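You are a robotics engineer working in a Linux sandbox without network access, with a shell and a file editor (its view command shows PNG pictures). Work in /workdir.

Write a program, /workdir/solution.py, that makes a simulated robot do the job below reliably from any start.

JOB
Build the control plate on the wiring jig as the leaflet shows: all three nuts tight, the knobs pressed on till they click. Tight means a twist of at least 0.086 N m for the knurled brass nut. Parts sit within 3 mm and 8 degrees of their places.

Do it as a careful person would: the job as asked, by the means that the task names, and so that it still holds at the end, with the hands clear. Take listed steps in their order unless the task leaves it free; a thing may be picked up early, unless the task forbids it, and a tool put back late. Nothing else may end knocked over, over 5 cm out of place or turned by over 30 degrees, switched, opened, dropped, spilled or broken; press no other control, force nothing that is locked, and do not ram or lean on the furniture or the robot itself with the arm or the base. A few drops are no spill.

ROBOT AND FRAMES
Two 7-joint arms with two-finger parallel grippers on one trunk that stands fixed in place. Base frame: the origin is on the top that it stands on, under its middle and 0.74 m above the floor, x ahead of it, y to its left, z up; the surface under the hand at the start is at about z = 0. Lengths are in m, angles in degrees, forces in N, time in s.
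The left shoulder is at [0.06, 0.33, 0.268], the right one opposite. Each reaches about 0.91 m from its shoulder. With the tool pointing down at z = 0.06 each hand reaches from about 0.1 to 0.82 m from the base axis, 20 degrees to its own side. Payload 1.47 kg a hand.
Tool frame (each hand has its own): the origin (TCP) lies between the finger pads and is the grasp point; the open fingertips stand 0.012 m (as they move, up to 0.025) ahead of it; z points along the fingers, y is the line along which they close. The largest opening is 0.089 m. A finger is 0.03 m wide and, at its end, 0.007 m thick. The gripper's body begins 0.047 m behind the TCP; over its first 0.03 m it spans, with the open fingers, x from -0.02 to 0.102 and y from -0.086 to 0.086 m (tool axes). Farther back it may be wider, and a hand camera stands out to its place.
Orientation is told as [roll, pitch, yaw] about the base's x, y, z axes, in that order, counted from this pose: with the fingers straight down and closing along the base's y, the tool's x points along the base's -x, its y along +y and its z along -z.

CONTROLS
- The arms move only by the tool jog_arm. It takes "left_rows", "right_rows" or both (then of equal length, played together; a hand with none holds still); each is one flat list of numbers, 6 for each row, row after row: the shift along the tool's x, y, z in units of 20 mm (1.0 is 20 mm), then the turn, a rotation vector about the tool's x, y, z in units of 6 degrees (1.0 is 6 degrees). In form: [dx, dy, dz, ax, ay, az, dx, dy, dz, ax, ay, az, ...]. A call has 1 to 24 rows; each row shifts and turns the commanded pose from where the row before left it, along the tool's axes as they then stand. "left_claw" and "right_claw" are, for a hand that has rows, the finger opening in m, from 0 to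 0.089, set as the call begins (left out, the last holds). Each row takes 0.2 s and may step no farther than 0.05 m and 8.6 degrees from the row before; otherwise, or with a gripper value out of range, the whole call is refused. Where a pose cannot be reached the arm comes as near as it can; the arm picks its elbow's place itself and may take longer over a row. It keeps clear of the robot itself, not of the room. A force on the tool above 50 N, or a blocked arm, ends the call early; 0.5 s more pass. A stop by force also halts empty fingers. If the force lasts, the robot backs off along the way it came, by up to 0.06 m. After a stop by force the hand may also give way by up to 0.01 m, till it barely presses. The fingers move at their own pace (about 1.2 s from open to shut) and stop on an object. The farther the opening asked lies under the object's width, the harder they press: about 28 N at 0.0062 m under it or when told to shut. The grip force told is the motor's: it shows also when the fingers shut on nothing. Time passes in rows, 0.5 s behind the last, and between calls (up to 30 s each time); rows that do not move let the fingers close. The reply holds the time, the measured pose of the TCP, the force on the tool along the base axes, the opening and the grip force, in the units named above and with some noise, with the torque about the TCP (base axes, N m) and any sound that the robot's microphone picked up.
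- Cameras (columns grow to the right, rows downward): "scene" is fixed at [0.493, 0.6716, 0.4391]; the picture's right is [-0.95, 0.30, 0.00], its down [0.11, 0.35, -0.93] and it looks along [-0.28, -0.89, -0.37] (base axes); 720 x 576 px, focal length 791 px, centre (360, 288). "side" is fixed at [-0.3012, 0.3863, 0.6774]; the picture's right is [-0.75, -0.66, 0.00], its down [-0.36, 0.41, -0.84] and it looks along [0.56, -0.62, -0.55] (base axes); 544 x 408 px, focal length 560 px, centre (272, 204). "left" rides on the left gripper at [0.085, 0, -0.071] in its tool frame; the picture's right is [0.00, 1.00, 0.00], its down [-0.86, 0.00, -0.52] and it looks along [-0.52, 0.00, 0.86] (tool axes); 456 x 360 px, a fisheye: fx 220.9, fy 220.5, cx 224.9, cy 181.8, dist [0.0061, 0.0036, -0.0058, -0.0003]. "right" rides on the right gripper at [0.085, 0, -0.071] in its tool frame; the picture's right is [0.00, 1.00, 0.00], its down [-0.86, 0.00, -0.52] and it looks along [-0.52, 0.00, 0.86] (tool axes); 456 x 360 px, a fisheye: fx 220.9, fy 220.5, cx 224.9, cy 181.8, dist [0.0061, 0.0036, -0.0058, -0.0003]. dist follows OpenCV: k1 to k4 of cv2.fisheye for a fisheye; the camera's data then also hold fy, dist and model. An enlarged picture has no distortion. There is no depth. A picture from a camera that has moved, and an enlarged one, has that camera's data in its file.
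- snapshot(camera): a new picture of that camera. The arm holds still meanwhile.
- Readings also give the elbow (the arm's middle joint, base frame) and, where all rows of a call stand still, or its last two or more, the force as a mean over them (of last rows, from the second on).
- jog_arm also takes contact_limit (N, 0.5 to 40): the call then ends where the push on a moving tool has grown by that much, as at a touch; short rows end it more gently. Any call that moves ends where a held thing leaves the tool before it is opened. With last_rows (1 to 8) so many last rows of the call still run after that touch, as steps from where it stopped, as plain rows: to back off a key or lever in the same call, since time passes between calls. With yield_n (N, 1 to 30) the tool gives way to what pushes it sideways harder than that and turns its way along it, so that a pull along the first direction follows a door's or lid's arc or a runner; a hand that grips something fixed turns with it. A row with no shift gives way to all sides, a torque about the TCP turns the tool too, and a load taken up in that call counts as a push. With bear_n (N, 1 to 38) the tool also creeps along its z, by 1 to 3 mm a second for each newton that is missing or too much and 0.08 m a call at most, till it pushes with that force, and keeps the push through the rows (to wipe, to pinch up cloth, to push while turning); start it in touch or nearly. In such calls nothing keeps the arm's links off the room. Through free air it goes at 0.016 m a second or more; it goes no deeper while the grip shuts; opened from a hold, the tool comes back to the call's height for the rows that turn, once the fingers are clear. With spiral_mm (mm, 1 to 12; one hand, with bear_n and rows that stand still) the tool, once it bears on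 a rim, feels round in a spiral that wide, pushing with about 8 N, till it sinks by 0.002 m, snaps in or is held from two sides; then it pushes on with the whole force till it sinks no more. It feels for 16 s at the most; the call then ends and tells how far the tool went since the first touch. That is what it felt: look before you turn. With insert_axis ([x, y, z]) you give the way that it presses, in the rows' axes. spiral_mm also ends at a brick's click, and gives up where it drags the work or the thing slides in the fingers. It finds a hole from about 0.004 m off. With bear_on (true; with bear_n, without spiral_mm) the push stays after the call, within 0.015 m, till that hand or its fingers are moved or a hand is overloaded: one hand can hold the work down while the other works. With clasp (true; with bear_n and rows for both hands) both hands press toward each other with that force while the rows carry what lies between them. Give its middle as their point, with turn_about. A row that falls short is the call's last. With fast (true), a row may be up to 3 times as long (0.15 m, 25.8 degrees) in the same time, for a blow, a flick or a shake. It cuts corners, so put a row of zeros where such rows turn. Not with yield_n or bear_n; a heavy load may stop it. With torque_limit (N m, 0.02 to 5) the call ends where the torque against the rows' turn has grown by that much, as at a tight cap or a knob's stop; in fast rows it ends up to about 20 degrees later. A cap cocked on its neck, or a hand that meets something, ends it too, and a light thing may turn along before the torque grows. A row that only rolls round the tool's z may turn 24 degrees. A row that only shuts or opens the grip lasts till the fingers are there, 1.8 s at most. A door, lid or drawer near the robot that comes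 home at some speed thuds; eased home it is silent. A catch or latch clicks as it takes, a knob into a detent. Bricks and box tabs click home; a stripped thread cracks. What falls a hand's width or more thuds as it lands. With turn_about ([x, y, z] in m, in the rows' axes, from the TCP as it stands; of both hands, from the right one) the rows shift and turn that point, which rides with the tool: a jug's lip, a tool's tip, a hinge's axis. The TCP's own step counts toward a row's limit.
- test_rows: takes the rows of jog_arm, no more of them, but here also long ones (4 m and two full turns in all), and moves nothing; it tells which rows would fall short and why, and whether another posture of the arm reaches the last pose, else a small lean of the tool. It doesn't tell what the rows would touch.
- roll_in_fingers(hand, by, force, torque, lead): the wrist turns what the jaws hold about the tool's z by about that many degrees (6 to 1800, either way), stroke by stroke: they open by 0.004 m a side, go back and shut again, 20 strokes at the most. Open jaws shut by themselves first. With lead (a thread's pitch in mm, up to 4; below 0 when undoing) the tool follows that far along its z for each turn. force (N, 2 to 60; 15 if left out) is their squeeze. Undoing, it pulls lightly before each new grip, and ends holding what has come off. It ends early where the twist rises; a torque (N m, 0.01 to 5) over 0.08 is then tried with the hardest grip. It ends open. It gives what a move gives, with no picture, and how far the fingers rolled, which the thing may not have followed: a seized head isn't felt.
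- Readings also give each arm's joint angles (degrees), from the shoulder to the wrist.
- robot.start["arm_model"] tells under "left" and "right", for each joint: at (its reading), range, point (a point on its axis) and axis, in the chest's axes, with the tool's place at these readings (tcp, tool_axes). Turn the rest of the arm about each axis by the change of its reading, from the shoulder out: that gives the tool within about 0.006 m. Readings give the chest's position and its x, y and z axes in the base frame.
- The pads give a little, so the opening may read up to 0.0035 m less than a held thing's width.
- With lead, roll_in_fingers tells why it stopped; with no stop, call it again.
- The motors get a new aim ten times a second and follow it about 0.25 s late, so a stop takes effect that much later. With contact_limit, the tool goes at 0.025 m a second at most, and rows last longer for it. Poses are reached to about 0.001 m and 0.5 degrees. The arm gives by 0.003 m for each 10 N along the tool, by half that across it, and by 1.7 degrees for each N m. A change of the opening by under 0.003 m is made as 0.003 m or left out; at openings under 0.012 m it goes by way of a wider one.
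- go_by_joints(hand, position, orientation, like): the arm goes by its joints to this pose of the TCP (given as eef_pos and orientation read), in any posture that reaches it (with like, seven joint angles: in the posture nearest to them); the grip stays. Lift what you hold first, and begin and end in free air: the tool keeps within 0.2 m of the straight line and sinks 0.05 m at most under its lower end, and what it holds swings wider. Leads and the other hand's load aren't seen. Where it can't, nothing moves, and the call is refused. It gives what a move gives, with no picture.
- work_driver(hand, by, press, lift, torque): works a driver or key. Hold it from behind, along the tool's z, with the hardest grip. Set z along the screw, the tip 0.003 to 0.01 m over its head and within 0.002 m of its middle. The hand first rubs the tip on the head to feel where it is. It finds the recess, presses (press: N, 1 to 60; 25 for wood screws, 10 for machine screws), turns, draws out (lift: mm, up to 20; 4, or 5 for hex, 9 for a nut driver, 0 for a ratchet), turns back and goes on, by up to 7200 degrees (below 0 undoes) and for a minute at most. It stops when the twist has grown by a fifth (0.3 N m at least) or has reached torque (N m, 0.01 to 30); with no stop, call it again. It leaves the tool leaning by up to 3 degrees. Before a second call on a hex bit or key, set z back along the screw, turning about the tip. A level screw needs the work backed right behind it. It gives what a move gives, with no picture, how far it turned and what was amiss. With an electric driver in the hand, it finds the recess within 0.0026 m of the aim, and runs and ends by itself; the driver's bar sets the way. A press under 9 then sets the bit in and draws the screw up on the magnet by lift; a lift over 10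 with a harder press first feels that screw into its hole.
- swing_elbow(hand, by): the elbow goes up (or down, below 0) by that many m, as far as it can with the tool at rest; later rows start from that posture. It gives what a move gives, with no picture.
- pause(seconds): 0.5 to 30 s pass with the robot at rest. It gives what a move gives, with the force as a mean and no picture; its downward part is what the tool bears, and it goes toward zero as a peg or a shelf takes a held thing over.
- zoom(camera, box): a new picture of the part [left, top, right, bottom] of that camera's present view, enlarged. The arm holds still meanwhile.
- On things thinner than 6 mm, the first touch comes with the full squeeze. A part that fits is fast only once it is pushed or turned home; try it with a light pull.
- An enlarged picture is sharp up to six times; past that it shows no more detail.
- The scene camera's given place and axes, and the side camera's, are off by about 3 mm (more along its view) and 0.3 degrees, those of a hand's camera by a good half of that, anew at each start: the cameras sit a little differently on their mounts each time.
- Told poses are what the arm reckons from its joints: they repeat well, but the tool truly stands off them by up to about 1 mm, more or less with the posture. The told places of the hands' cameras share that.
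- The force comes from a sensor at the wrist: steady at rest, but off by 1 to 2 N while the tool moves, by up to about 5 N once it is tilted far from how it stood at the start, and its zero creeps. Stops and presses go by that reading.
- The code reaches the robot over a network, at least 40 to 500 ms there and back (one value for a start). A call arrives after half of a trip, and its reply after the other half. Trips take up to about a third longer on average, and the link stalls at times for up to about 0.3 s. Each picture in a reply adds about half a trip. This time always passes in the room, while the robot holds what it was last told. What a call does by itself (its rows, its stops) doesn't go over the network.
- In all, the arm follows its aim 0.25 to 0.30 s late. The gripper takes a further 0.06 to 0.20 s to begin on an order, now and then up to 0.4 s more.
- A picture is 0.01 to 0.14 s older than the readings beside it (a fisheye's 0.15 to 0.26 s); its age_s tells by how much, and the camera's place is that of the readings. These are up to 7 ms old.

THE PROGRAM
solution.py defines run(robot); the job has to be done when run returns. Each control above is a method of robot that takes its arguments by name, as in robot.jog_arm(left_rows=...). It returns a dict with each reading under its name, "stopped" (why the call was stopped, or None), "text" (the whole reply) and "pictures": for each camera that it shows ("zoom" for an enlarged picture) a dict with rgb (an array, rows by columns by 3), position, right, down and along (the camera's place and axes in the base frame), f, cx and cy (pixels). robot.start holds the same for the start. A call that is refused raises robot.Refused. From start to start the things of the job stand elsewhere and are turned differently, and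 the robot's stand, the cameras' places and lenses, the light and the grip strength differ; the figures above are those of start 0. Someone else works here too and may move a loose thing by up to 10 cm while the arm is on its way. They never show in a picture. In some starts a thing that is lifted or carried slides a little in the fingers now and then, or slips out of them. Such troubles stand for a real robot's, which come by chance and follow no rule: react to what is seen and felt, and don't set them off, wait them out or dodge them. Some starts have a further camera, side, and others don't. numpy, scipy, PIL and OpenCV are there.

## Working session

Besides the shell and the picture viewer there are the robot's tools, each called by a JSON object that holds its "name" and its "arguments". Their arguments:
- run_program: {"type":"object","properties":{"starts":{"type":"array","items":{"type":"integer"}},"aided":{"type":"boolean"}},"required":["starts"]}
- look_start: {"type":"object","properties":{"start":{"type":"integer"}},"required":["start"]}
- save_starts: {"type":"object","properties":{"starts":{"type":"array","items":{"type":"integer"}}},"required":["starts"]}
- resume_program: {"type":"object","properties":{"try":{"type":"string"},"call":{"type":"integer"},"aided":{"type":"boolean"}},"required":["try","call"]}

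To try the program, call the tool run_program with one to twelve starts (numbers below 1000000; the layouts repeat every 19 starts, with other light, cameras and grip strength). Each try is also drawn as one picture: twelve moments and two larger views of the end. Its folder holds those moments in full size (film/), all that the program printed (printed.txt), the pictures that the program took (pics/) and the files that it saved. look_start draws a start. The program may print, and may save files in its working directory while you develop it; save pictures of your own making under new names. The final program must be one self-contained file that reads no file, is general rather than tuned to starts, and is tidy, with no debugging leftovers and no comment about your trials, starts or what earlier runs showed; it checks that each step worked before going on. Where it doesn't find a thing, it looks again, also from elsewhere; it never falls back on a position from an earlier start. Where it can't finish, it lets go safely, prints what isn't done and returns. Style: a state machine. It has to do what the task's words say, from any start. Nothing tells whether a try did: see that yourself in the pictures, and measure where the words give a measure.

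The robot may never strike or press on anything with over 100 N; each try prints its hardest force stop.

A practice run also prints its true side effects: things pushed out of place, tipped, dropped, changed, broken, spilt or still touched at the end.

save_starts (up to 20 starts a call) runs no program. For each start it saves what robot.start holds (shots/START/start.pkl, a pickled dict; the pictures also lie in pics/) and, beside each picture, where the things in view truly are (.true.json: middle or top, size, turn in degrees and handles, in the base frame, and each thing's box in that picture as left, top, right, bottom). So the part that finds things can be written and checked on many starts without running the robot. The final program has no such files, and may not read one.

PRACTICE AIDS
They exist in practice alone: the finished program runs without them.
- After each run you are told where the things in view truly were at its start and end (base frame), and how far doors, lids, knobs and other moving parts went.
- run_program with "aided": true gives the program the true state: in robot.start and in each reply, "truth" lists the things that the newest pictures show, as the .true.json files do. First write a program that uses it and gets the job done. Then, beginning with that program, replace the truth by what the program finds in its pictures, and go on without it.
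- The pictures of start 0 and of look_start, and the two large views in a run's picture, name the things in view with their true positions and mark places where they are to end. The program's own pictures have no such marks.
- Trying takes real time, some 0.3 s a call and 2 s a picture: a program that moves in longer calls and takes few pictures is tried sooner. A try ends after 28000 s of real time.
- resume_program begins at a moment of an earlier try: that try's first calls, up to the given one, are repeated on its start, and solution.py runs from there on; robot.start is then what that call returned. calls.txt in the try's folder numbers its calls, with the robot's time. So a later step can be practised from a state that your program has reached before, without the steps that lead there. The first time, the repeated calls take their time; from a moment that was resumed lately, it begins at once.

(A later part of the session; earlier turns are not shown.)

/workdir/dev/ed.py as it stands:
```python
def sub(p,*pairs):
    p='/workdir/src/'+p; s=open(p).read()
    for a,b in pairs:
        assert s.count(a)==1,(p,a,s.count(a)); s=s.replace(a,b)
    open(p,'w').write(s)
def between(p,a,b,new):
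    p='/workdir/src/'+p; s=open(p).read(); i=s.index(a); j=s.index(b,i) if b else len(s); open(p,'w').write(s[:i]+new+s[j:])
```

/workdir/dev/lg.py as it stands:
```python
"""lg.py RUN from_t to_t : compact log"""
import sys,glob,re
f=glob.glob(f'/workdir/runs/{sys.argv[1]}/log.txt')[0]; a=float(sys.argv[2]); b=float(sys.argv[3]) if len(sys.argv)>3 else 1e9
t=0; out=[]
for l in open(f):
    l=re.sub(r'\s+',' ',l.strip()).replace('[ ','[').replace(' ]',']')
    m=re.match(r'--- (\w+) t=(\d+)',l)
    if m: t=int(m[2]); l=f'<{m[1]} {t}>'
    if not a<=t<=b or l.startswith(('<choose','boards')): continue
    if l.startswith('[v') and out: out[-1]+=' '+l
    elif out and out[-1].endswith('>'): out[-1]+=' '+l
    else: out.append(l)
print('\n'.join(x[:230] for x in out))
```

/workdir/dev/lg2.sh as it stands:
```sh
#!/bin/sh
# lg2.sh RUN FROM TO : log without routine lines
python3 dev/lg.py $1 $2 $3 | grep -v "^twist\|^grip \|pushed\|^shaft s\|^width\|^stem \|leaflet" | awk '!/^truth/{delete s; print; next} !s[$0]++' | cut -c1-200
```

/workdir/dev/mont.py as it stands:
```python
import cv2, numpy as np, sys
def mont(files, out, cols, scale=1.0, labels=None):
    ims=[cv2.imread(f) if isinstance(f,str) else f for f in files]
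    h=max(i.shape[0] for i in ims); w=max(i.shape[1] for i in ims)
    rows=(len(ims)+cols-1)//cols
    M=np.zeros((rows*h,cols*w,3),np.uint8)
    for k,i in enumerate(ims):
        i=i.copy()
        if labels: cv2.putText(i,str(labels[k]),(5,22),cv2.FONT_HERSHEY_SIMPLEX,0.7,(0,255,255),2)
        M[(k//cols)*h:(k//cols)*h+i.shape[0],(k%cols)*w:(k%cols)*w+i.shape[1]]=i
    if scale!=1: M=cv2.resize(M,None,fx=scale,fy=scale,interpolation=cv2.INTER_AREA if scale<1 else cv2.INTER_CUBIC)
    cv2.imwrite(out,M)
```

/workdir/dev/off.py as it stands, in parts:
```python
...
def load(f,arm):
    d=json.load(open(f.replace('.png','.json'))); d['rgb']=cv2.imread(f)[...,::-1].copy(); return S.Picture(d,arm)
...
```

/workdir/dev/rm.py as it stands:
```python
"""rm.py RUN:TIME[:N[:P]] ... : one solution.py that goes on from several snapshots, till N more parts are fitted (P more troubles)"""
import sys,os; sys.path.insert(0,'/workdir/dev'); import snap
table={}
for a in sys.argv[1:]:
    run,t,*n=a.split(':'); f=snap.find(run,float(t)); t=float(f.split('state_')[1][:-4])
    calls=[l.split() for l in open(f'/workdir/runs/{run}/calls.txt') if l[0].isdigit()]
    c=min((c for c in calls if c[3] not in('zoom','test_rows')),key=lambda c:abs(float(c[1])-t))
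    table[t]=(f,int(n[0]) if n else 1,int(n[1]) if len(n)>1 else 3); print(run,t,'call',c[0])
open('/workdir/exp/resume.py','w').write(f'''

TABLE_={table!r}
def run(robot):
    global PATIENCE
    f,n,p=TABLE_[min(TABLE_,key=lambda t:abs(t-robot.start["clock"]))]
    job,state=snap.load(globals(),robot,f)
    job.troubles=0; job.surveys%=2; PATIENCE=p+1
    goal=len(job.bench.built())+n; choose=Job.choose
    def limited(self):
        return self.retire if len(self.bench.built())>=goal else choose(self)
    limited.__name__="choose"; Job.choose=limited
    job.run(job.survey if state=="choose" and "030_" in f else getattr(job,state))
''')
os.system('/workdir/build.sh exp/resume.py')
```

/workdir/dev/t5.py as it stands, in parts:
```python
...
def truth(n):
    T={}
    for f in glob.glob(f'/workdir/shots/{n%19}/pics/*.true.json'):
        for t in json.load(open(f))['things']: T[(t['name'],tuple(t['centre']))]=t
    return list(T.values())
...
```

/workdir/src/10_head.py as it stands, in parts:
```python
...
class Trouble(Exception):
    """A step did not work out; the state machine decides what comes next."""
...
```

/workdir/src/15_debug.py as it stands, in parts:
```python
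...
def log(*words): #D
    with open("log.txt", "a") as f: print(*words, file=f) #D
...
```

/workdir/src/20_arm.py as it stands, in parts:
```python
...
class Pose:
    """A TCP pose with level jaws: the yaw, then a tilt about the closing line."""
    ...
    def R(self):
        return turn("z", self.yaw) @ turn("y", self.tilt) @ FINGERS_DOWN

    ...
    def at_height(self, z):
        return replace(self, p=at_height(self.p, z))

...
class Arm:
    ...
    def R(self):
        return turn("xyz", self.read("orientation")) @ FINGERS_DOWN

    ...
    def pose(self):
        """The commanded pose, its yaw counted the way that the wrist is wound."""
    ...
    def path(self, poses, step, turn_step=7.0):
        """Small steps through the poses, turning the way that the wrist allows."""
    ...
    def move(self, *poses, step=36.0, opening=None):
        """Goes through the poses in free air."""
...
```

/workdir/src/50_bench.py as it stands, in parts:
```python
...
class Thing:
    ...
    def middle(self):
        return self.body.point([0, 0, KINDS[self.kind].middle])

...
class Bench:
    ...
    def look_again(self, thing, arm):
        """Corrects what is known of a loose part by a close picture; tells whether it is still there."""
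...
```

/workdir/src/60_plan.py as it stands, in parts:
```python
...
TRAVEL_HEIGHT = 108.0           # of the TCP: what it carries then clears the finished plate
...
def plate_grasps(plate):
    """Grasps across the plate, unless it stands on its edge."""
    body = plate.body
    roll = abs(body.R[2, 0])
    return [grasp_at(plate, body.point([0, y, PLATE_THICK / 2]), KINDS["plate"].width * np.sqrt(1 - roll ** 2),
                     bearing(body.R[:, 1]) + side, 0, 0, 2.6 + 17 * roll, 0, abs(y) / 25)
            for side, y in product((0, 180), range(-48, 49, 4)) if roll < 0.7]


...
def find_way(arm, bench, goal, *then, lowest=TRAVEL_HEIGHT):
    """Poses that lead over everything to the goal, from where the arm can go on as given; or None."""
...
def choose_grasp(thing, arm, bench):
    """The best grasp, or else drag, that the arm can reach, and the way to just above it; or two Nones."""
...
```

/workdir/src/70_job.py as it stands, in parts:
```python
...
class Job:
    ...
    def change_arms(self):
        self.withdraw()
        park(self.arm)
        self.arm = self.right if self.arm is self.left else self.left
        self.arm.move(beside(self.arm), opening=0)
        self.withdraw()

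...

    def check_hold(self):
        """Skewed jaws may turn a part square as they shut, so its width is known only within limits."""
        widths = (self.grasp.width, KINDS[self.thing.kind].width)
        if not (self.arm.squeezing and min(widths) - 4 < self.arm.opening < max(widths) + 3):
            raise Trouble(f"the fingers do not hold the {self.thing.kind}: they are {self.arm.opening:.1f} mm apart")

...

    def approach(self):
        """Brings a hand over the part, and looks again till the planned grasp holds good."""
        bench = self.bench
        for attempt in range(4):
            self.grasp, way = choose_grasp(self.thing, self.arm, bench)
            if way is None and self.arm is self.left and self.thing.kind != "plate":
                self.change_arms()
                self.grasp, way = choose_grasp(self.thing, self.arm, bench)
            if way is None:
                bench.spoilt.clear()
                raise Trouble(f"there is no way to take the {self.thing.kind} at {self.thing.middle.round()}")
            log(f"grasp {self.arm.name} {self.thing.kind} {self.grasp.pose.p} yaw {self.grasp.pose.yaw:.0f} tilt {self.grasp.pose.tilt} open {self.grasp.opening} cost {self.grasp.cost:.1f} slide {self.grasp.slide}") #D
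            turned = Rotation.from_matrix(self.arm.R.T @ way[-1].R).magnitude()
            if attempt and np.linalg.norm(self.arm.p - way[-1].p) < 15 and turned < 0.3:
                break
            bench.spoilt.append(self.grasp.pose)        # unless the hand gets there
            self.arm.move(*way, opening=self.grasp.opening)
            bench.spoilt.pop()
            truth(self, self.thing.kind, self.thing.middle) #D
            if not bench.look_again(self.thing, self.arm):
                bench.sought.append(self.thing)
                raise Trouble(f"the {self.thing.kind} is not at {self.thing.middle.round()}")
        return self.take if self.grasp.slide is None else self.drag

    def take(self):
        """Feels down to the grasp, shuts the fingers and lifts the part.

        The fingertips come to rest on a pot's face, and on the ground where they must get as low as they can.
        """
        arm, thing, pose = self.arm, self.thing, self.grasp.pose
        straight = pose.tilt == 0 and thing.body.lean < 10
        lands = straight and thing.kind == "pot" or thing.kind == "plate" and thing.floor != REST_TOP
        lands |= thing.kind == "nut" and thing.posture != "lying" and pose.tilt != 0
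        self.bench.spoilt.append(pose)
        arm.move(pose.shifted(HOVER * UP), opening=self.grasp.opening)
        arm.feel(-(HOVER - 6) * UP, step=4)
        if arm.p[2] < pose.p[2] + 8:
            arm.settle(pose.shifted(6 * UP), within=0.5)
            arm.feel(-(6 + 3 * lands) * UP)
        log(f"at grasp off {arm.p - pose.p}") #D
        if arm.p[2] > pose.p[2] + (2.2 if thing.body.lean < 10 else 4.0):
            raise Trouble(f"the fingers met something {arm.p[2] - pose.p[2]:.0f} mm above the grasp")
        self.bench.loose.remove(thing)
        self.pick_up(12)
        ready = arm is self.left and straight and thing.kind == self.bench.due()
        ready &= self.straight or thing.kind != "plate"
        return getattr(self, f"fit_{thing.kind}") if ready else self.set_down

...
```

```bash
cd /workdir; cat dev/off.py; cat src/25_shapes.py; ls runs/054_start60 | head -20; ls runs/054_start60/pics | wc -l
```

```text
"""Offline helpers (development only)."""
import sys,json,glob,cv2,numpy as np,types
sys.path.insert(0,'/workdir'); sys.path.insert(0,'/workdir/dev')
from mont import mont
S=types.ModuleType('S'); sys.modules['S']=S
exec(compile(''.join(open(f).read() for f in sorted(glob.glob('/workdir/src/*.py'))),'src','exec'),S.__dict__)
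np.set_printoptions(precision=2,suppress=True,linewidth=160)
class FakeArm:
    def __init__(s,opening=89,mount=None): s.opening=opening; s.mount=np.zeros(6) if mount is None else np.array(mount,float); s.name='left'; s.camera_place=np.array([85,0,-69.9]); s.camera_axes=np.array([[0.0, 1.0, 0.0], [-0.8553, 0.0, -0.5183], [-0.5183, 0.0, 0.8553]])
def load(f,arm):
    d=json.load(open(f.replace('.png','.json'))); d['rgb']=cv2.imread(f)[...,::-1].copy(); return S.Picture(d,arm)
def draw(pic,*bodies,others=()):
    im=pic.rgb[...,::-1].copy()
    for b in bodies:
        P,u,n=pic.outline(b,others)
        for a in u: cv2.circle(im,(int(a[0]*16),int(a[1]*16)),14,(0,255,0),-1,cv2.LINE_AA,4)
    return im

# ------------------------------------------------------------------ the parts' shapes

PITCH = 45.0                    # from pocket to pocket, and from hole to hole
JIG_TOP, POCKET_FLOOR = 22.0, 13.0
POT_FACE, BUSHING_TOP, SHAFT_TOP = 13.7, 23.5, 33.5     # above the pot's bottom
PLATE_THICK, REST_TOP = 2.3, 14.1
NUT_HEIGHT, NUT_ON_PEG, BOARD_TOP = 6.0, 21.0, 14.0
KNOB_RADIUS, KNOB_HEIGHT = 9.35, 18.0
PLATE_DOWN = POCKET_FLOOR + POT_FACE
NUT_DOWN, NUT_LANDED = 29.3, 34.5           # heights of a nut's bottom: tight, and on the first thread
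KNOB_DOWN, KNOB_LANDED = 37.0, 38.2         # heights of a knob's bottom: clicked, and just put on
SLOTS = (0, -1, 1)              # the pockets, in pitches from the middle one


def corners(half_x, half_y, bottom, top):
    return np.array(list(product((-half_x, half_x), (-half_y, half_y), (bottom, top))), float)


def ring(radius, z, centre=(0, 0), arc=(0, 360), count=32):
    """Points on a level circle, each with its tangent."""
    a = np.radians(arc[0] + (np.arange(count) + 0.5) * (arc[1] - arc[0]) / count)
    c, s = np.cos(a), np.sin(a)
    return np.c_[centre[0] + radius * c, centre[1] + radius * s, z + 0 * a, -s, c, 0 * a]


def line(a, b, count=8):
    a, b = np.array(a, float), np.array(b, float)
    along = (np.arange(count)[:, None] + 0.5) / count
    return np.c_[a + along * (b - a), np.tile((b - a) / np.linalg.norm(b - a), (count, 1))]


def enters_box(start, way, low, high):
    """Whether each ray passes through the box."""
    way = np.where(abs(way) < 1e-9, 1e-9, way)
    t0, t1 = (np.array(low) - start) / way, (np.array(high) - start) / way
    return np.maximum(np.minimum(t0, t1).max(1), 0) < np.maximum(t0, t1).min(1)


def enters_cylinder(start, way, radius, bottom, top):
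    rise = np.where(abs(way[:, 2]) < 1e-9, 1e-9, way[:, 2])
    t0, t1 = (bottom - start[:, 2]) / rise, (top - start[:, 2]) / rise
    first, last = np.maximum(np.minimum(t0, t1), 0), np.maximum(t0, t1)
    nearest = -(start[:, :2] * way[:, :2]).sum(1) / np.maximum((way[:, :2] ** 2).sum(1), 1e-9)
    closest = start[:, :2] + np.clip(nearest, first, last)[:, None] * way[:, :2]
    return (first < last) & (np.hypot(*closest.T) < radius)


def flanks(band, eye):
    """The two contour lines of a band (radius, z, radius, z) about the z axis, seen from the eye."""
    r0, z0, r1, z1 = band
    cosine = (r0 + (r1 - r0) / (z1 - z0) * (eye[2] - z0)) / max(np.hypot(*eye[:2]), 1e-6)
    if abs(cosine) > 0.9:
        return []
    count = int(np.ceil(np.hypot(r1 - r0, z1 - z0) / 1.4))
    ways = [level(bearing(eye) + side * np.degrees(np.arccos(cosine))) for side in (-1, 1)]
    return [line(at_height(r0 * way, z0), at_height(r1 * way, z1), count) for way in ways]


@dataclass(eq=False)
class Shape:
    """The edges of a part in its own axes, and the solids that it is made of."""
    edges: list = field(default_factory=list)
    bands: list = field(default_factory=list)           # round walls, seen by their contours
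    cylinders: list = field(default_factory=list)       # radius, bottom, top, about the z axis
    boxes: list = field(default_factory=list)           # low corner, high corner

    @cached_property
    def hull(self):
        """Points on the outside of the solids."""
        rims = [ring(radius, z, count=24)[:, :3] for radius, *ends in self.cylinders for z in ends]
        grids = [list(product(*[np.linspace(a, b, int(np.ceil((b - a) / 8)) + 1) for a, b in zip(*box)]))
                 for box in self.boxes]
        return np.concatenate(rims + grids)

    def outline(self, eye):
        """The edge points and tangents that are seen from the eye."""
        edges = np.concatenate(self.edges + [side for band in self.bands for side in flanks(band, eye)])
        seen = ~self.hides(edges[:, :3], eye)
        return edges[seen, :3], edges[seen, 3:]

    def distance(self, points):
        """How far each point is from the solids."""
        radius, z = np.hypot(points[..., 0], points[..., 1]), points[..., 2]
        gaps = [np.hypot(np.maximum(radius - r, 0), np.maximum(np.maximum(bottom - z, z - top), 0))
                for r, bottom, top in self.cylinders]
        gaps += [np.linalg.norm(points - np.clip(points, low, high), axis=-1) for low, high in self.boxes]
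        return np.min(gaps, axis=0)

    def hides(self, points, eye, skin=0.15):
        hidden = np.zeros(len(points), bool)
        for radius, bottom, top in self.cylinders:
            hidden |= enters_cylinder(points, eye - points, radius - skin, bottom + skin, top - skin)
        for low, high in self.boxes:
            hidden |= enters_box(points, eye - points, np.add(low, skin), np.subtract(high, skin))
        return hidden


def jig_shape():
    """The origin lies on the top, in the middle pocket; the slots point along x."""
    edges = []
    for y in (-PITCH, 0, PITCH):
        edges += [ring(12.6, -0.7, (0, y), (47, 313), 24), line([24.9, y - 7.6, -0.7], [24.9, y + 7.6, -0.7], 5)]
        edges += [line([10.5, y + side, -0.7], [24, y + side, -0.7], 4) for side in (-8.65, 8.65)]
    for side in (-1, 1):
        edges += [line([38 * side, -92, 0], [38 * side, 92, 0], 24),
                  line([-32, 99.5 * side, 0], [32, 99.5 * side, 0], 10)]
        edges += [ring(3.6, 0.3, (26 * side, y), count=10) for y in (-88, 88)]
    return Shape(edges, boxes=[([-38, -99.5, -JIG_TOP], [38, 99.5, -0.7])])


def pot_shape(lugs=True):
    """The origin lies in the middle of the bottom; the lugs point along x."""
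    edges = [ring(12.0, 0.2), ring(12.2, 10.0), ring(12.2, 11.5), ring(11.2, POT_FACE),
             ring(4.5, POT_FACE, count=12), ring(4.5, BUSHING_TOP, count=12), ring(2.3, SHAFT_TOP, count=10)]
    cylinders = [(12.0, 0, 10), (12.2, 10, 11.5), (11.2, 11.5, POT_FACE),
                 (4.5, POT_FACE, BUSHING_TOP), (3.0, BUSHING_TOP, SHAFT_TOP - 0.6)]
    bands = [(12.0, 1, 12.0, 9), (4.5, 14.7, 4.5, 22.5), (3.0, 24.5, 3.0, 32)]
    if not lugs:
        return Shape(edges, bands, cylinders)
    edges += [line([10.5, y, 11.5], [16.5, y, 11.5], 5) for y in (-8, 8)] + [line([16.5, -8, 11.5], [16.5, 8, 11.5])]
    for y in (-6, 0, 6):
        edges.append(line([22, y - 1.75, 5.3], [22, y + 1.75, 5.3], 3))
        edges += [line([17, y + side, 5.3], [22, y + side, 5.3], 3) for side in (-1.75, 1.75)]
    return Shape(edges, bands, cylinders, [([0, -8, 10], [16.5, 8, 11.5]), ([14, -7.7, 4.8], [22, 7.7, 5.3])])


def rest_shape():
    """Two feet and a low spine; the origin lies between the feet's tops, and the spine runs along y."""
    edges = []
    for side in (-1, 1):
        edges += [line([-28, 61 * side, 0], [28, 61 * side, 0], 10), line([8 * side, -45, -10], [8 * side, 45, -10], 14)]
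        for y in (-1, 1):
            edges += [line([10 * side, 49 * y, 0], [28 * side, 49 * y, 0], 4),
                      line([28 * side, 49 * y, 0], [28 * side, 61 * y, 0], 3)]
    feet = [([-28, y - 6, -REST_TOP], [28, y + 6, 0]) for y in (-55, 55)]
    return Shape(edges, boxes=feet + [([-8, -55, -REST_TOP], [8, 55, -10])])


def plate_shape():
    """The origin lies under the middle hole; the plate's length runs along y."""
    z = PLATE_THICK
    edges = [ring(5.0, z, (0, y), count=16) for y in (-PITCH, 0, PITCH)]
    for side in (-1, 1):
        edges += [ring(1.9, z, (0, 74 * side), count=6), ring(17, z, (0, 66 * side), (0, 180 * side), 14),
                  line([17 * side, -66, z], [17 * side, 66, z], 30)]
    return Shape(edges, boxes=[([-17, -70, 0], [17, 70, z]), ([-11, -79, 0], [11, 79, z])])


JIG, POT, POT_BODY, PLATE, REST = jig_shape(), pot_shape(), pot_shape(lugs=False), plate_shape(), rest_shape()
NUT = Shape([ring(7.97, NUT_HEIGHT), ring(4.81, NUT_HEIGHT, count=24), ring(8.1, 0), ring(4.81, 0, count=24)],
            [(8.15, 0.5, 8.15, 5.5)], [(7.9, 0, NUT_HEIGHT)])
KNOB = Shape([ring(9.15, 0), ring(3.3, 0), ring(8.8, 16.2)],
             [(KNOB_RADIUS, 0.5, KNOB_RADIUS, 13.5), (8.5, 16.35, 5.5, 17.5), (5.5, 17.5, 0.5, 18.3)],
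             [(KNOB_RADIUS, 0.3, 13.5), (8.8, 0, 16.2), (5.5, 16.2, 17.5)])
STEM = Shape([ring(4.5, BUSHING_TOP, count=16), ring(2.3, SHAFT_TOP, count=12), ring(5.0, 16.2, count=16)],
             [(4.5, 17, 4.5, 22.5), (3.0, 24.5, 3.0, 32)], [(4.5, 16.2, BUSHING_TOP), (3.0, BUSHING_TOP, SHAFT_TOP - 0.6)])
SHAFT = Shape([ring(2.3, SHAFT_TOP, count=16)], [(3.0, 28.5, 3.0, 32.5)], [(3.0, BUSHING_TOP, SHAFT_TOP - 0.6)])
STEM_WITH_NUT = Shape([ring(7.97, 22.6), ring(4.81, 22.6), ring(2.3, SHAFT_TOP, count=12)],
                      [(3.0, 24.5, 3.0, 32)], [(7.9, 16.6, 22.6), (3.0, BUSHING_TOP, SHAFT_TOP - 0.6)])
PEG = Shape(cylinders=[(4.5, 0, 26)])


@dataclass
class Body:
    """A shape at a place."""
    shape: Shape
    p: np.ndarray
    R: np.ndarray = field(default_factory=lambda: np.eye(3))

    @property
    def yaw(self):
        return bearing(self.R[:, 0])

    @property
    def lean(self):
        return float(np.degrees(np.arccos(np.clip(self.R[2, 2], -1, 1))))

    @property
    def hull(self):
        return self.point(self.shape.hull)

    def shifted(self, by):
        return replace(self, p=self.p + by)

    def turned(self, degrees):
        return replace(self, R=self.R @ turn("z", degrees))

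    def point(self, own):
        return self.p + np.asarray(own, float) @ self.R.T

    def own(self, point):
        return (np.asarray(point, float) - self.p) @ self.R

    def distance(self, points):
        return self.shape.distance(self.own(points))

calls.txt
film
film.png
log.txt
pics
printed.txt
solution.py
state_00065.9.pkl
state_00121.7.pkl
state_00153.6.pkl
state_00190.9.pkl
state_00210.6.pkl
state_00262.8.pkl
state_00340.4.pkl
state_00349.3.pkl
state_00369.8.pkl
state_00421.7.pkl
state_00441.6.pkl
state_00496.9.pkl
state_00516.0.pkl
1178
```

```bash
cd /workdir; cat dev/sv.py; cat src/30_picture.py src/40_survey.py; grep -n "zoom" runs/054_start60/calls.txt | awk '$2>380 && $2<425' | head -20
```

```text
"""sv.py RUN:first_zoom_index ... : survey mosaics"""
import sys; sys.path.insert(0,'/workdir/dev')
from off import *
def survey(run,i,mount=None):
    F=sorted(glob.glob(glob.glob(f'/workdir/runs/{run}')[0]+'/pics/*_zoom.png'),key=lambda f:int(f.split('/')[-1].split('_')[0])); arm=FakeArm(0,mount)
    M=[m for m,_ in S.survey_poses(False)]
    return S.Survey(list(zip(M,[load(f,arm) for f in F[i:i+len(M)]])))
def mosaic(sv):
    whole=np.zeros(S.MAP_SIZE+(3,),np.float32)
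    for p,w,logs,shown in sv.patches(0): whole[w][shown]=np.exp(logs[shown])-10
    return np.clip(255*(np.clip(whole[...,::-1],0,255)/255)**.75,0,255).astype(np.uint8)[::-1,::-1].copy()
if __name__=='__main__':
    ims=[mosaic(survey(a.split(':')[0],int(a.split(':')[1]))) for a in sys.argv[1:]]
    if len(ims)%2 and len(ims)>1: ims.append(ims[0]*0)
    im=np.vstack([np.hstack(ims[i:i+2]) for i in range(0,len(ims),2)]); k=.75 if len(ims)>1 else 1
    cv2.imwrite('view/m1.png',cv2.resize(im,None,fx=k,fy=k,interpolation=cv2.INTER_AREA))

# ------------------------------------------------------------------ pictures

def direction_maps(slope_a, slope_b, slack):
    """For each of eight directions, how clear an edge across it lies within some pixels of each pixel."""
    across = [np.linalg.norm(slope_a * np.float32(np.cos(a)) + slope_b * np.float32(np.sin(a)), axis=2)
              for a in np.arange(8) * np.pi / 8]
    disc = cv2.getStructuringElement(cv2.MORPH_ELLIPSE, (2 * int(slack / 2) + 1,) * 2)
    maps = [np.clip((across[k] - across[k - 4] - 0.008) / 0.05, 0, 1) for k in range(8)]
    return np.array([cv2.GaussianBlur(cv2.dilate(one, disc), (0, 0), max(slack / 2, 0.6)) for one in maps])


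def direction_of(normals):
    return np.round(np.arctan2(normals[:, 1], normals[:, 0]) * 8 / np.pi).astype(int) % 8


class Picture:
    """A pinhole picture from a hand's camera, and the fitting of shapes to its edges."""

    def __init__(self, shot, arm):
        self.rgb, self.arm, self.opening = shot["rgb"], arm, arm.opening
        self.f, self.centre = shot["f"], np.array([shot["cx"], shot["cy"]]) - 0.5
        self.told_eye = 1000 * np.array(shot["position"])
        self.told_axes = np.array([shot["right"], shot["down"], shot["along"]])
        self.tool_axes = self.told_axes.T @ arm.camera_axes
        self.tcp = self.told_eye - self.tool_axes @ arm.camera_place
        self.size = np.array(self.rgb.shape[1::-1])
        logs = np.log(cv2.GaussianBlur(self.rgb.astype(np.float32), (0, 0), 1.0) + 25)
        self.slopes = cv2.Sobel(logs, -1, 1, 0) / 8, cv2.Sobel(logs, -1, 0, 1) / 8
        self.maps = {}

    @property
    def eye(self):
        return self.told_eye + self.arm.mount[:3] @ self.told_axes

    @property
    def axes(self):
        return swivel(self.arm.mount[3:]) @ self.told_axes

    def project(self, points):
        q = (points - self.eye) @ self.axes.T
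        return self.centre + self.f * q[..., :2] / np.maximum(q[..., 2:], 1.0)

    def pixels_per_mm(self, point):
        return self.f / float((point - self.eye) @ self.axes[2])

    def shows(self, points):
        """Whether the points lie in the picture and are not behind the fingers."""
        pixels = self.project(points)
        shown = ((pixels > 3) & (pixels < self.size - 4)).all(1)
        start, eye = (points - self.tcp) @ self.tool_axes, (self.eye - self.tcp) @ self.tool_axes
        inner, tip = self.opening / 2 - 0.3, tip_ahead(self.opening) + 0.7
        for side in (-1, 1):
            for thick, end in ((9.5, tip), (14, tip - 20), (36, tip - 42)):
                y = sorted([side * inner, side * (inner + thick)])
                shown &= ~enters_box(start, eye - start, [-16, y[0], -60], [16, y[1], end])
        return shown

    def outline(self, body, others=()):
        """The body's visible edge points, their pixels and the edges' normals in the picture."""
        points, tangents = body.shape.outline(body.own(self.eye))
        points, tangents = body.point(points), tangents @ body.R.T
        seen = self.shows(points)
        for other in others:
            seen &= ~other.shape.hides(other.own(points), other.own(self.eye), skin=-0.5)
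        points, pixels = points[seen], self.project(points[seen])
        along = self.project(points + 0.1 * tangents[seen]) - pixels
        along /= np.maximum(np.linalg.norm(along, axis=1, keepdims=True), 1e-9)
        return points, pixels, along[:, ::-1] * [-1, 1]

    def sample(self, image, pixels, mode=cv2.INTER_LINEAR):
        return cv2.remap(image, np.ascontiguousarray(pixels, np.float32), None, mode)

    def edges_near(self, pixels, normals, reach, scale):
        """For each pixel, the offset of the likeliest edge along its normal, and its clearness.

        The slopes are averaged over a millimetre of the edge, which quiets the picture's grain.
        """
        steps = np.arange(-reach - 0.5, reach + 0.6, 0.5)
        track = pixels[:, None] + steps[None, :, None] * normals[:, None]
        along = scale * normals[:, None, ::-1] * [1, -1]
        across = sum(self.sample(self.slopes[k], track + mm * along, cv2.INTER_CUBIC) * normals[:, k, None, None]
                     for k in (0, 1) for mm in (-0.6, -0.3, 0, 0.3, 0.6))
        across = np.linalg.norm(across, axis=2) / 5
        before, here, after = across[:, :-2], across[:, 1:-1], across[:, 2:]
        peaks = np.where((here >= before) & (here >= after), here, 0)
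        best = np.argmax(np.sqrt(peaks) * np.exp(-0.7 * (steps[1:-1] / reach) ** 2), axis=1)
        at = np.arange(len(best)), best
        nudge = 0.25 * (after[at] - before[at]) / np.maximum(2 * here[at] - before[at] - after[at], 1e-6)
        return steps[1:-1][best] + np.clip(nudge, -0.25, 0.25), np.clip((peaks[at] - 0.015) / 0.035, 0, 1)

    def support(self, body, others=()):
        """The share of the body's visible outline that lies on edges of the picture."""
        points, pixels, normals = self.outline(body, others)
        if len(points) < 12:
            return 0.0
        scale = self.pixels_per_mm(body.p)
        slack = max(1.0, 0.3 * scale)
        offsets, clearness = self.edges_near(pixels, normals, 2 * slack, scale)
        return float(np.mean(clearness * np.exp(-0.5 * (offsets / slack) ** 2)))

    def search(self, bodies, radius, step=1.0, others=()):
        """The best of these bodies, each tried at level shifts up to the radius, and its score."""
        grid = np.arange(-int(radius / step), int(radius / step) + 1) * step
        shifts = np.array([[x, y, 0] for x in grid for y in grid if np.hypot(x, y) <= radius])
        slack = round(2 * step * self.pixels_per_mm(bodies[0].p)) / 2
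        if slack not in self.maps:
            self.maps[slack] = direction_maps(*self.slopes, slack)
        best, best_score = bodies[0], 0.0
        for body in bodies:
            points, _, normals = self.outline(body, others)
            if len(points) < 12:
                continue
            pixels = np.clip(np.round(self.project(points + shifts[:, None])), 0, self.size - 1).astype(int)
            scores = self.maps[slack][direction_of(normals), pixels[..., 1], pixels[..., 0]].mean(1)
            if scores.max() > best_score:
                best, best_score = body.shifted(shifts[scores.argmax()]), float(scores.max())
        return best, best_score


def fit(pictures, body, doubt, reach=1.5, others=(), mount_doubt=np.zeros(6), axes=np.eye(3)):
    """Draws a body onto the pictures' edges.

    doubt says how far it may be off: three shifts (mm) and three turns (degrees) along the
    given axes.  With mount_doubt, the camera's mount is corrected as well.
    """
    arm = pictures[0].arm
    scale = np.r_[doubt[:3], np.radians(doubt[3:]), mount_doubt[:3], np.radians(mount_doubt[3:])]
    gone = np.zeros(12)
    for window in np.geomspace(reach, 0.3, 9):
        normal_matrix, pull = np.eye(12), -gone
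        for picture in pictures:
            points, pixels, normals = picture.outline(body, others)
            if not len(points):
                continue
            span = max(1.5, window * picture.pixels_per_mm(body.p))
            offsets, clearness = picture.edges_near(pixels, normals, span, picture.pixels_per_mm(body.p))
            q = (points - picture.eye) @ picture.axes.T
            by_q = picture.f / q[:, 2:] * np.c_[normals, -(normals * q[:, :2]).sum(1) / q[:, 2]]
            by_point = by_q @ picture.axes
            J = np.c_[by_point @ axes, np.cross(points - body.p, by_point) @ axes, -by_q, np.cross(q, by_q)] * scale
            weight = clearness / (1 + (offsets / (0.35 * span)) ** 2) / 2.0 ** 2
            normal_matrix = normal_matrix + J.T @ (J * weight[:, None])
            pull = pull + J.T @ (weight * offsets)
        change = np.linalg.solve(normal_matrix, pull)
        gone += change
        change *= scale
        body = replace(body, p=body.p + axes @ change[:3], R=swivel(axes @ change[3:6]) @ body.R)
        arm.mount = arm.mount + change[6:]
    return body


def fit_mount(pictures, jig):
    """Finds the jig and the camera's error together, from pictures that were taken from all sides.

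    The error shifts the jig's image along with the tool, so a first guess comes from where each picture has it.
    """
    arm = pictures[0].arm
    arm.mount = np.zeros(6)
    seen = np.concatenate([picture.search([jig], 12, 1.5)[0].p[:2] for picture in pictures])
    effects = np.concatenate([np.c_[np.eye(2), -picture.tool_axes[:2, :2]] for picture in pictures])
    guess = np.linalg.lstsq(effects, seen, rcond=None)[0]
    arm.mount[:3] = arm.camera_axes @ at_height(guess[2:], 0)
    jig = replace(jig, p=at_height(guess, jig.p[2]))
    return fit(pictures, jig, [3, 3, 0.5, 0.1, 0.1, 2], reach=4, mount_doubt=np.array([3, 3, 3, 0.2, 0.2, 0.2]))

# ------------------------------------------------------------------ the survey of the table

MAP_ORIGIN, MAP_SIZE = np.array([-60.0, -540.0]), (680, 900)       # maps have a pixel per mm, rows along x
UNSEEN = (-2.0, 0.0, 0.0)       # the tint of places that no picture shows
TILE = 125.0                    # half the side of the patch of table that one survey picture is for


def map_point(row, column, z):
    return at_height(MAP_ORIGIN + [row, column], z)


class Survey:
    """Pictures of the whole table from above, and what they show."""

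    def __init__(self, tiles):
        self.tiles = tiles          # pairs of a patch's middle and its picture

    def picture_of(self, point):
        return min(self.tiles, key=lambda tile: apart(tile[0], point))[1]

    def patches(self, z):
        """Each picture redrawn from straight above for things at this height, with its window in the map."""
        for middle, picture in self.tiles:
            low = np.maximum(np.round(middle[:2] - TILE - MAP_ORIGIN), 0).astype(int)
            high = np.minimum(low + 2 * int(TILE), MAP_SIZE)
            x, y = np.meshgrid(*[np.arange(low[k], high[k]) + MAP_ORIGIN[k] for k in (0, 1)], indexing="ij")
            pixels = picture.project(np.stack([x, y, np.full_like(x, z)], -1))
            shown = ((pixels > 2) & (pixels < picture.size - 3)).all(-1)
            smooth = cv2.GaussianBlur(picture.rgb.astype(np.float32), (0, 0), 0.5 * picture.pixels_per_mm(middle))
            logs = np.log(picture.sample(smooth, np.clip(pixels, 0, picture.size - 1)) + 10)
            yield picture, np.s_[low[0]:high[0], low[1]:high[1]], logs, shown

    def tints(self, z):
        """Like patches, but giving how much brighter, redder and yellower than the table each place is."""
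        patches = [(picture, window, logs @ np.float32([[1, 1, 0], [0, -1, 1], [0, 0, -1]]), shown)
                   for picture, window, logs, shown in self.patches(z)]
        table = np.median(np.concatenate([tint[shown][::20] for _, _, tint, shown in patches]), axis=0)
        for picture, window, tint, shown in patches:
            wood = shown & (abs(tint - table)[..., 1:] < 0.07).all(-1)
            yield picture, window, tint - (np.median(tint[wood], axis=0) if wood.mean() > 0.1 else table), shown

    def tint_map(self, z):
        whole = np.full(MAP_SIZE + (3,), UNSEEN, np.float32)
        for _, window, tint, shown in self.tints(z):
            whole[window][shown] = tint[shown]
        return cv2.blur(whole, (3, 3))

    def flat_shape(self, shape, z, yaws, rolls=(0,)):
        """The place where a shape, with its origin at this height, fits best, and its score."""
        points, tangents = shape.outline(1e4 * UP)
        maps = np.zeros((8,) + MAP_SIZE, np.float32)
        for _, window, logs, shown in self.patches(z + points[:, 2].mean()):
            found = direction_maps(cv2.Sobel(logs, -1, 0, 1) / 8, cv2.Sobel(logs, -1, 1, 0) / 8, 3) * shown
            maps[(slice(None),) + window] = np.maximum(maps[(slice(None),) + window], found)
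        maps = np.pad(maps[:, ::2, ::2], ((0, 0), (60, 60), (60, 60)))
        rows, columns = MAP_SIZE[0] // 2, MAP_SIZE[1] // 2
        best, best_score = None, -1.0
        for roll, yaw in product(rolls, yaws):
            R = turn("yz", (roll, yaw))
            normals = np.cross(tangents @ R.T, UP)
            scores = np.zeros((rows, columns), np.float32)
            for (i, j, _), k in zip(np.round(points @ R.T / 2).astype(int) + 60, direction_of(normals)):
                scores += maps[k, i:i + rows, j:j + columns]
            if scores.max() / len(points) > best_score:
                row, column = np.unravel_index(scores.argmax(), scores.shape)
                best, best_score = Body(shape, map_point(2 * row, 2 * column, z), R), scores.max() / len(points)
        return fit([picture for _, picture in self.tiles], best, [2, 2, 0, 0, 0, 2], reach=2.5), float(best_score)

    def spots(self, kind):
        """Places whose colour stands out as this kind's does."""
        weights, inner, outer, least, z = SPOT_LOOKS[kind]
        spots = []
        for picture, window, tint, shown in self.tints(z):
            look = np.pad(tint @ np.float32(weights), outer, mode="edge")
            rings = []
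            for radius in (inner, outer):
                offsets = np.round(ring(radius, 0, count=16)[:, :2]).astype(int) + outer
                rings.append(np.sort([look[i:i + shown.shape[0], j:j + shown.shape[1]] for i, j in offsets], axis=0))
            strength = cv2.GaussianBlur(rings[0][3:10].mean(0) - rings[1][7:13].mean(0), (0, 0), 1.5)
            spots += self.peaks(strength * shown / least, picture, window, z)
        return self.strongest(spots)

    def oddities(self):
        """Places where something small stands out from its surroundings, whatever its colour."""
        spots = []
        for picture, window, logs, shown in self.patches(8):
            levels = np.uint8(np.clip(60 * logs - 100, 0, 255))
            odd = cv2.absdiff(levels, cv2.medianBlur(levels, 41)).max(2)
            spots += self.peaks(cv2.GaussianBlur(np.float32(np.minimum(odd, 20)), (0, 0), 5) * shown / 4, picture, window, 8)
        return self.strongest(spots)

    @staticmethod
    def peaks(strength, picture, window, z):
        """The peaks over 1 in a patch's map: each one's strength, its point, and the picture."""
        found = np.argwhere((strength > 1) & (strength == cv2.dilate(strength, np.ones((15, 15), np.uint8))))
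        return [(float(strength[row, column]), map_point(row + window[0].start, column + window[1].start, z), picture)
                for row, column in found if 8 < min(row, column, strength.shape[0] - row, strength.shape[1] - column)]

    @staticmethod
    def strongest(spots):
        kept = []
        for spot in sorted(spots, key=lambda spot: -spot[0]):
            if all(apart(spot[1], other[1]) > 14 for other in kept):
                kept.append(spot)
        return kept

    @staticmethod
    def blobs(mask, least_area):
        """The points, in mm, of each large patch of the mask."""
        mask = cv2.morphologyEx(mask.astype(np.uint8), cv2.MORPH_OPEN, np.ones((4, 4), np.uint8))
        count, labels, sizes, _ = cv2.connectedComponentsWithStats(mask)
        return [np.float32(np.argwhere(labels == k) + MAP_ORIGIN)
                for k in range(1, count) if sizes[k, cv2.CC_STAT_AREA] > least_area]

    def boards(self):
        """The brown boards that lie on the table."""
        boards, tint = [], self.tint_map(BOARD_TOP - 3)
        for points in self.blobs((tint[..., 1] > 0.05) & (tint[..., 1] + tint[..., 2] > 0.17), 3500):
            middle, size, angle = cv2.minAreaRect(points)
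            half = np.array(size) / 2 - 1
            boards.append(Body(Shape(boxes=[(np.r_[-half, 0], np.r_[half, BOARD_TOP])]),
                               at_height(middle, 0), turn("z", angle)))
        return boards

    @cached_property
    def bare(self):
        """A map of where the bare table shows."""
        tint = self.tint_map(0)
        bare = (tint[..., 0] > -0.6) & (abs(tint[..., 1]) < 0.09) & (abs(tint[..., 2]) < 0.12)
        return cv2.morphologyEx(bare.astype(np.uint8), cv2.MORPH_CLOSE, np.ones((3, 3), np.uint8))

    @cached_property
    def right_edge(self):
        """The y at which the table meets the wall, or else at which the map ends."""
        return MAP_ORIGIN[1] + np.argmax(self.bare[200:560].mean(0) > 0.4)

    def wall(self):
        return Body(Shape(boxes=[([-900, -900, -900], [2000, self.right_edge, 2000])]), np.zeros(3))

    def leaflets(self):
        """The leaflets that stand at the far side, each as a slab that leans back from its foot."""
        tint = self.tint_map(0)
        paper = (tint[..., 1] + tint[..., 2] < -0.12) & (tint[..., 0] > -0.8)
        paper[:, :int(self.right_edge + 15 - MAP_ORIGIN[1])] = False
        leaflets = []
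        for points in self.blobs(paper, 800):
            if points[:, 0].max() < 560 or np.ptp(points[:, 1]) < 25:
                continue
            front = points[np.unique(points[:, 1], return_index=True)[1]].astype(float)
            apart_by = len(front) // 3
            slope = np.median((front[apart_by:, 0] - front[:-apart_by, 0]) / apart_by)
            off = front[:, 0] - slope * front[:, 1]
            foot = front[abs(off - np.median(off)) < 3]
            if len(foot) > 10:
                half = apart(foot[0], foot[-1]) / 2 + 10
                leaflets.append(Body(Shape(boxes=[([0, -half, -200], [150, half, 305])]),
                                     at_height((foot[0] + foot[-1]) / 2, 0),
                                     turn("z", -np.degrees(np.arctan(slope))) @ turn("y", 25)))
        return [one for one in leaflets if all(other.distance(one.p) > 0 for other in leaflets if other is not one)]

    def room(self, known):
        """A map of how far each place is from anything that is not bare table, leaving out the known bodies."""
        bare = self.bare.copy()
        for body in known:
            hull = cv2.convexHull(np.int32(body.hull[:, 1::-1] - MAP_ORIGIN[::-1]))
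            cv2.polylines(cv2.fillConvexPoly(bare, hull, 1), [hull], True, 1, 24)
        return cv2.distanceTransform(np.pad(bare, 1), cv2.DIST_L2, 5)[1:-1, 1:-1]


# For each kind: the blend of tints that marks it, a radius on it and one around it, the least
# contrast between the two, and the height at which it is looked for.
SPOT_LOOKS = {"pot": ([0, -0.5, -1], 6, 20, 0.12, 12.0),
              "nut": ([0, -1, 1], 6, 12, 0.15, 24.0),
              "knob": ([-1, 0, 0], 5, 17, 0.5, 12.0)}

287:287 380.2 s zoom
291:291 383.3 s zoom
300:300 394.0 s zoom
303:303 396.5 s zoom
306:306 399.1 s zoom
309:309 401.8 s zoom
312:312 404.3 s zoom
315:315 406.8 s zoom
318:318 409.5 s zoom
321:321 412.1 s zoom
324:324 414.6 s zoom
327:327 416.8 s zoom
330:330 419.3 s zoom
333:333 421.8 s zoom
```

```bash
cd /workdir; ls runs/054_start60/pics/*zoom.png | sort -V | sed -n '38,62p' | tr '\n' ' '; sh dev/lg2.sh 054_start60 335 385 | cut -c1-200
```

```text
runs/054_start60/pics/223_zoom.png runs/054_start60/pics/226_zoom.png runs/054_start60/pics/229_zoom.png runs/054_start60/pics/232_zoom.png runs/054_start60/pics/235_zoom.png runs/054_start60/pics/239_zoom.png runs/054_start60/pics/246_zoom.png runs/054_start60/pics/265_zoom.png runs/054_start60/pics/278_zoom.png runs/054_start60/pics/282_zoom.png runs/054_start60/pics/286_zoom.png runs/054_start60/pics/290_zoom.png runs/054_start60/pics/295_zoom.png runs/054_start60/pics/315_zoom.png runs/054_start60/pics/318_zoom.png runs/054_start60/pics/322_zoom.png runs/054_start60/pics/326_zoom.png runs/054_start60/pics/335_zoom.png runs/054_start60/pics/339_zoom.png runs/054_start60/pics/342_zoom.png runs/054_start60/pics/345_zoom.png runs/054_start60/pics/348_zoom.png runs/054_start60/pics/351_zoom.png runs/054_start60/pics/354_zoom.png runs/054_start60/pics/357_zoom.png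 <straighten 340> seated? pot 0 off [-0. -0.9 -0.] lean 0.3 yaw 0.4 s0.77 [v017]
seated? pot -1 off [0.7 -0.1 -0.] lean 0.4 yaw -0.1 s0.78 [v018]
seated? pot 1 off [0. -0.2 -0.] lean 0.5 yaw 0.2 s0.80 [v019]
<approach 349> grasp left plate [411.2 -24.8 37.5] yaw 113 tilt 0 open 44.0 cost 0.3 slide None
look plate lean 0 to 0 [410.9 -24.7 15.2] moved [-0.3 0.1 -0.] yaw 23 floor 14 s0.88 [v020]
grasp left plate [410.9 -24.7 37.5] yaw 113 tilt 0 open 44.0 cost 0.0 slide None
<take 357> at grasp off [0.5 0.1 0.2]
<fit_plate 368> move stopped in row 8 (left hand): the held thing left the tool; the commanded pose is now the measured one [321.5 -62.1 84.3] [321.5 -62.1 84.3] 0
TROUBLE in fit_plate: the left arm was stopped: stopped in row 8 (left hand): the held thing left the tool; the commanded pose is now the measured one
<recover 370> seated? plate 0 off [-5. 0. 0.] lean 0.0 yaw -1.8 s0.14 [v021]
seated? pot 0 off [-0.2 0.3 -0.1] lean 0.1 yaw -0.6 s0.83 [v022]
seated? pot -1 off [0.5 1.1 -0.1] lean 0.2 yaw 0.4 s0.83 [v023]
seated? pot 1 off [-0.1 0.5 -0.1] lean 0.3 yaw -0.6 s0.81 [v024]
<survey 383> posture [51. -14.3 3.3 106.8 1. 87.6 -90.8] [289.4 2.7 379.7]
```

```bash
cd /workdir; python3 - <<'E'
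import cv2,numpy as np,glob,json
F=sorted(glob.glob('runs/054_start60/pics/*_zoom.png'),key=lambda f:int(f.split('/')[-1].split('_')[0]))
for i,f in enumerate(F[50:72]):
    d=json.load(open(f.replace('.png','.json'))); print(50+i,f,np.round(d['position'],3))
E
ls runs/054_start60/film
```

```text
50 runs/054_start60/pics/315_zoom.png [ 0.306 -0.156  0.178]
51 runs/054_start60/pics/318_zoom.png [ 0.306 -0.156  0.178]
52 runs/054_start60/pics/322_zoom.png [ 0.306 -0.111  0.177]
53 runs/054_start60/pics/326_zoom.png [ 0.307 -0.201  0.178]
54 runs/054_start60/pics/335_zoom.png [0.205 0.129 0.398]
55 runs/054_start60/pics/339_zoom.png [0.27  0.129 0.399]
56 runs/054_start60/pics/342_zoom.png [0.346 0.129 0.399]
57 runs/054_start60/pics/345_zoom.png [ 0.346 -0.011  0.399]
58 runs/054_start60/pics/348_zoom.png [ 0.271 -0.011  0.399]
59 runs/054_start60/pics/351_zoom.png [ 0.205 -0.011  0.399]
60 runs/054_start60/pics/354_zoom.png [ 0.205 -0.151  0.398]
61 runs/054_start60/pics/357_zoom.png [ 0.271 -0.15   0.4  ]
62 runs/054_start60/pics/360_zoom.png [ 0.345 -0.111  0.399]
63 runs/054_start60/pics/364_zoom.png [ 0.345 -0.111  0.399]
64 runs/054_start60/pics/367_zoom.png [ 0.271 -0.151  0.399]
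65 runs/054_start60/pics/370_zoom.png [ 0.205 -0.15   0.399]
66 runs/054_start60/pics/375_zoom.png [ 0.222 -0.071  0.178]
67 runs/054_start60/pics/379_zoom.png [ 0.222 -0.026  0.178]
68 runs/054_start60/pics/384_zoom.png [ 0.222 -0.116  0.178]
69 runs/054_start60/pics/391_zoom.png [ 0.306 -0.157  0.178]
70 runs/054_start60/pics/394_zoom.png [ 0.306 -0.157  0.178]
71 runs/054_start60/pics/398_zoom.png [ 0.306 -0.112  0.178]
00_0s.png
01_48s.png
02_126s.png
03_249s.png
04_395s.png
05_600s.png
06_822s.png
07_1012s.png
08_1247s.png
09_1712s.png
10_2104s.png
11_2536s.png
```

```bash
cd /workdir; python3 - <<'E'
import cv2,numpy as np
a=cv2.imread('runs/054_start60/pics/345_zoom.png'); b=cv2.imread('runs/054_start60/pics/348_zoom.png')
cv2.imwrite('view/m1.png',cv2.resize(np.hstack([a,b]),None,fx=1.5,fy=1.5,interpolation=cv2.INTER_CUBIC))
E
```

```text
(no output)
```

View /workdir/view/m1.png

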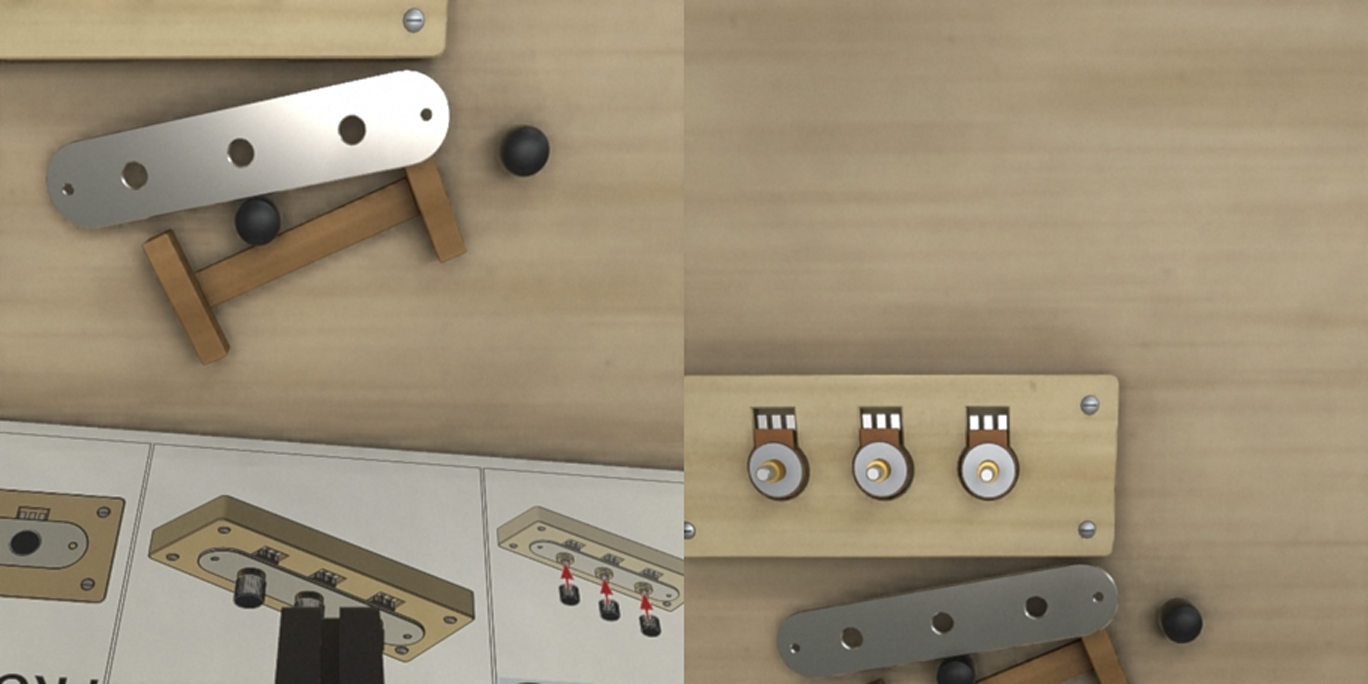

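```bash
cd /workdir; cat dev/ed.py; cat exp/drops.py; cat build.sh final.sh; python3 - <<'E'
import sys; sys.path.insert(0,'dev')
from ed import *
sub('src/60_plan.py',("range(-48, 49, 4)) if roll < 0.7]","range(-64, 65, 4)) if roll < 0.7]"))
between('src/70_job.py','    def approach(self):','    def take(self):','''    def approach(self):
        """Brings a hand over the part, and looks again till the planned grasp holds good."""
        bench, thing = self.bench, self.thing
        for attempt in range(4):
            self.grasp, way = choose_grasp(thing, self.arm, bench)
            if way is None and not attempt:         # from close by, it may turn out to lie otherwise
                view = find_way(self.arm, bench, Pose(at_height(thing.middle, TRAVEL_HEIGHT), self.arm.pose.yaw))
                if view is not None:
                    self.arm.move(*view, opening=60)
                    self.look_again()
                    self.grasp, way = choose_grasp(thing, self.arm, bench)
            if way is None and self.arm is self.left and thing.kind != "plate":
                self.change_arms()
                self.grasp, way = choose_grasp(thing, self.arm, bench)
            if way is None:
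                bench.spoilt.clear()
                raise Trouble(f"there is no way to take the {thing.kind} at {thing.middle.round()}")
            log(f"grasp {self.arm.name} {self.thing.kind} {self.grasp.pose.p} yaw {self.grasp.pose.yaw:.0f} tilt {self.grasp.pose.tilt} open {self.grasp.opening} cost {self.grasp.cost:.1f} slide {self.grasp.slide}") #D
            turned = Rotation.from_matrix(self.arm.R.T @ way[-1].R).magnitude()
            if attempt and np.linalg.norm(self.arm.p - way[-1].p) < 15 and turned < 0.3:
                break
            bench.spoilt.append(self.grasp.pose)        # unless the hand gets there
            self.arm.move(*way, opening=self.grasp.opening)
            bench.spoilt.pop()
            truth(self, self.thing.kind, self.thing.middle) #D
            self.look_again()
        return self.take if self.grasp.slide is None else self.drag

''')
sub('src/70_job.py',('''    def check_hold(self):''','''    def look_again(self):
        if not self.bench.look_again(self.thing, self.arm):
            self.bench.sought.append(self.thing)
            raise Trouble(f"the {self.thing.kind} is not at {self.thing.middle.round()}")

    def check_hold(self):'''))
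E
sed -n '/def approach/,/def take(self)/p' src/70_job.py | tail -8; python3 dev/rm.py 054_start60:497:1:6
```

```text
def sub(p,*pairs):
    p='/workdir/src/'+p; s=open(p).read()
    for a,b in pairs:
        assert s.count(a)==1,(p,a,s.count(a)); s=s.replace(a,b)
    open(p,'w').write(s)
def between(p,a,b,new):
    p='/workdir/src/'+p; s=open(p).read(); i=s.index(a); j=s.index(b,i) if b else len(s); open(p,'w').write(s[:i]+new+s[j:])


DROPS.update(pot=0.5, plate=0.4, nut=0.5, knob=0.5)
#!/bin/sh
# usage: build.sh [experiment file appended at the end]
cd /workdir; cat src/*.py $1 > solution.py; python3 -m py_compile solution.py
#!/bin/sh
# the self-contained build: no debug lines
cd /workdir; cat $(ls src/*.py | grep -v 15_debug) | grep -v '#D$' | python3 -c "
import sys,re
s=sys.stdin.read(); s=re.sub(r'\n{4,}','\n\n\n',s); sys.stdout.write(s)" > solution.py; python3 -m py_compile solution.py; python3 dev/lint.py
            bench.spoilt.pop()
            truth(self, self.thing.kind, self.thing.middle) #D
            if not bench.look_again(self.thing, self.arm):
                bench.sought.append(self.thing)
                raise Trouble(f"the {self.thing.kind} is not at {self.thing.middle.round()}")
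        return self.take if self.grasp.slide is None else self.drag

    def take(self):
054_start60 496.9 call 405Traceback (most recent call last):
  File "<stdin>", line 3, in <module>
  File "/workdir/dev/ed.py", line 2, in sub
    p='/workdir/src/'+p; s=open(p).read()
                           ~~~~^^^
FileNotFoundError: [Errno 2] No such file or directory: '/workdir/src/src/60_plan.py'
```

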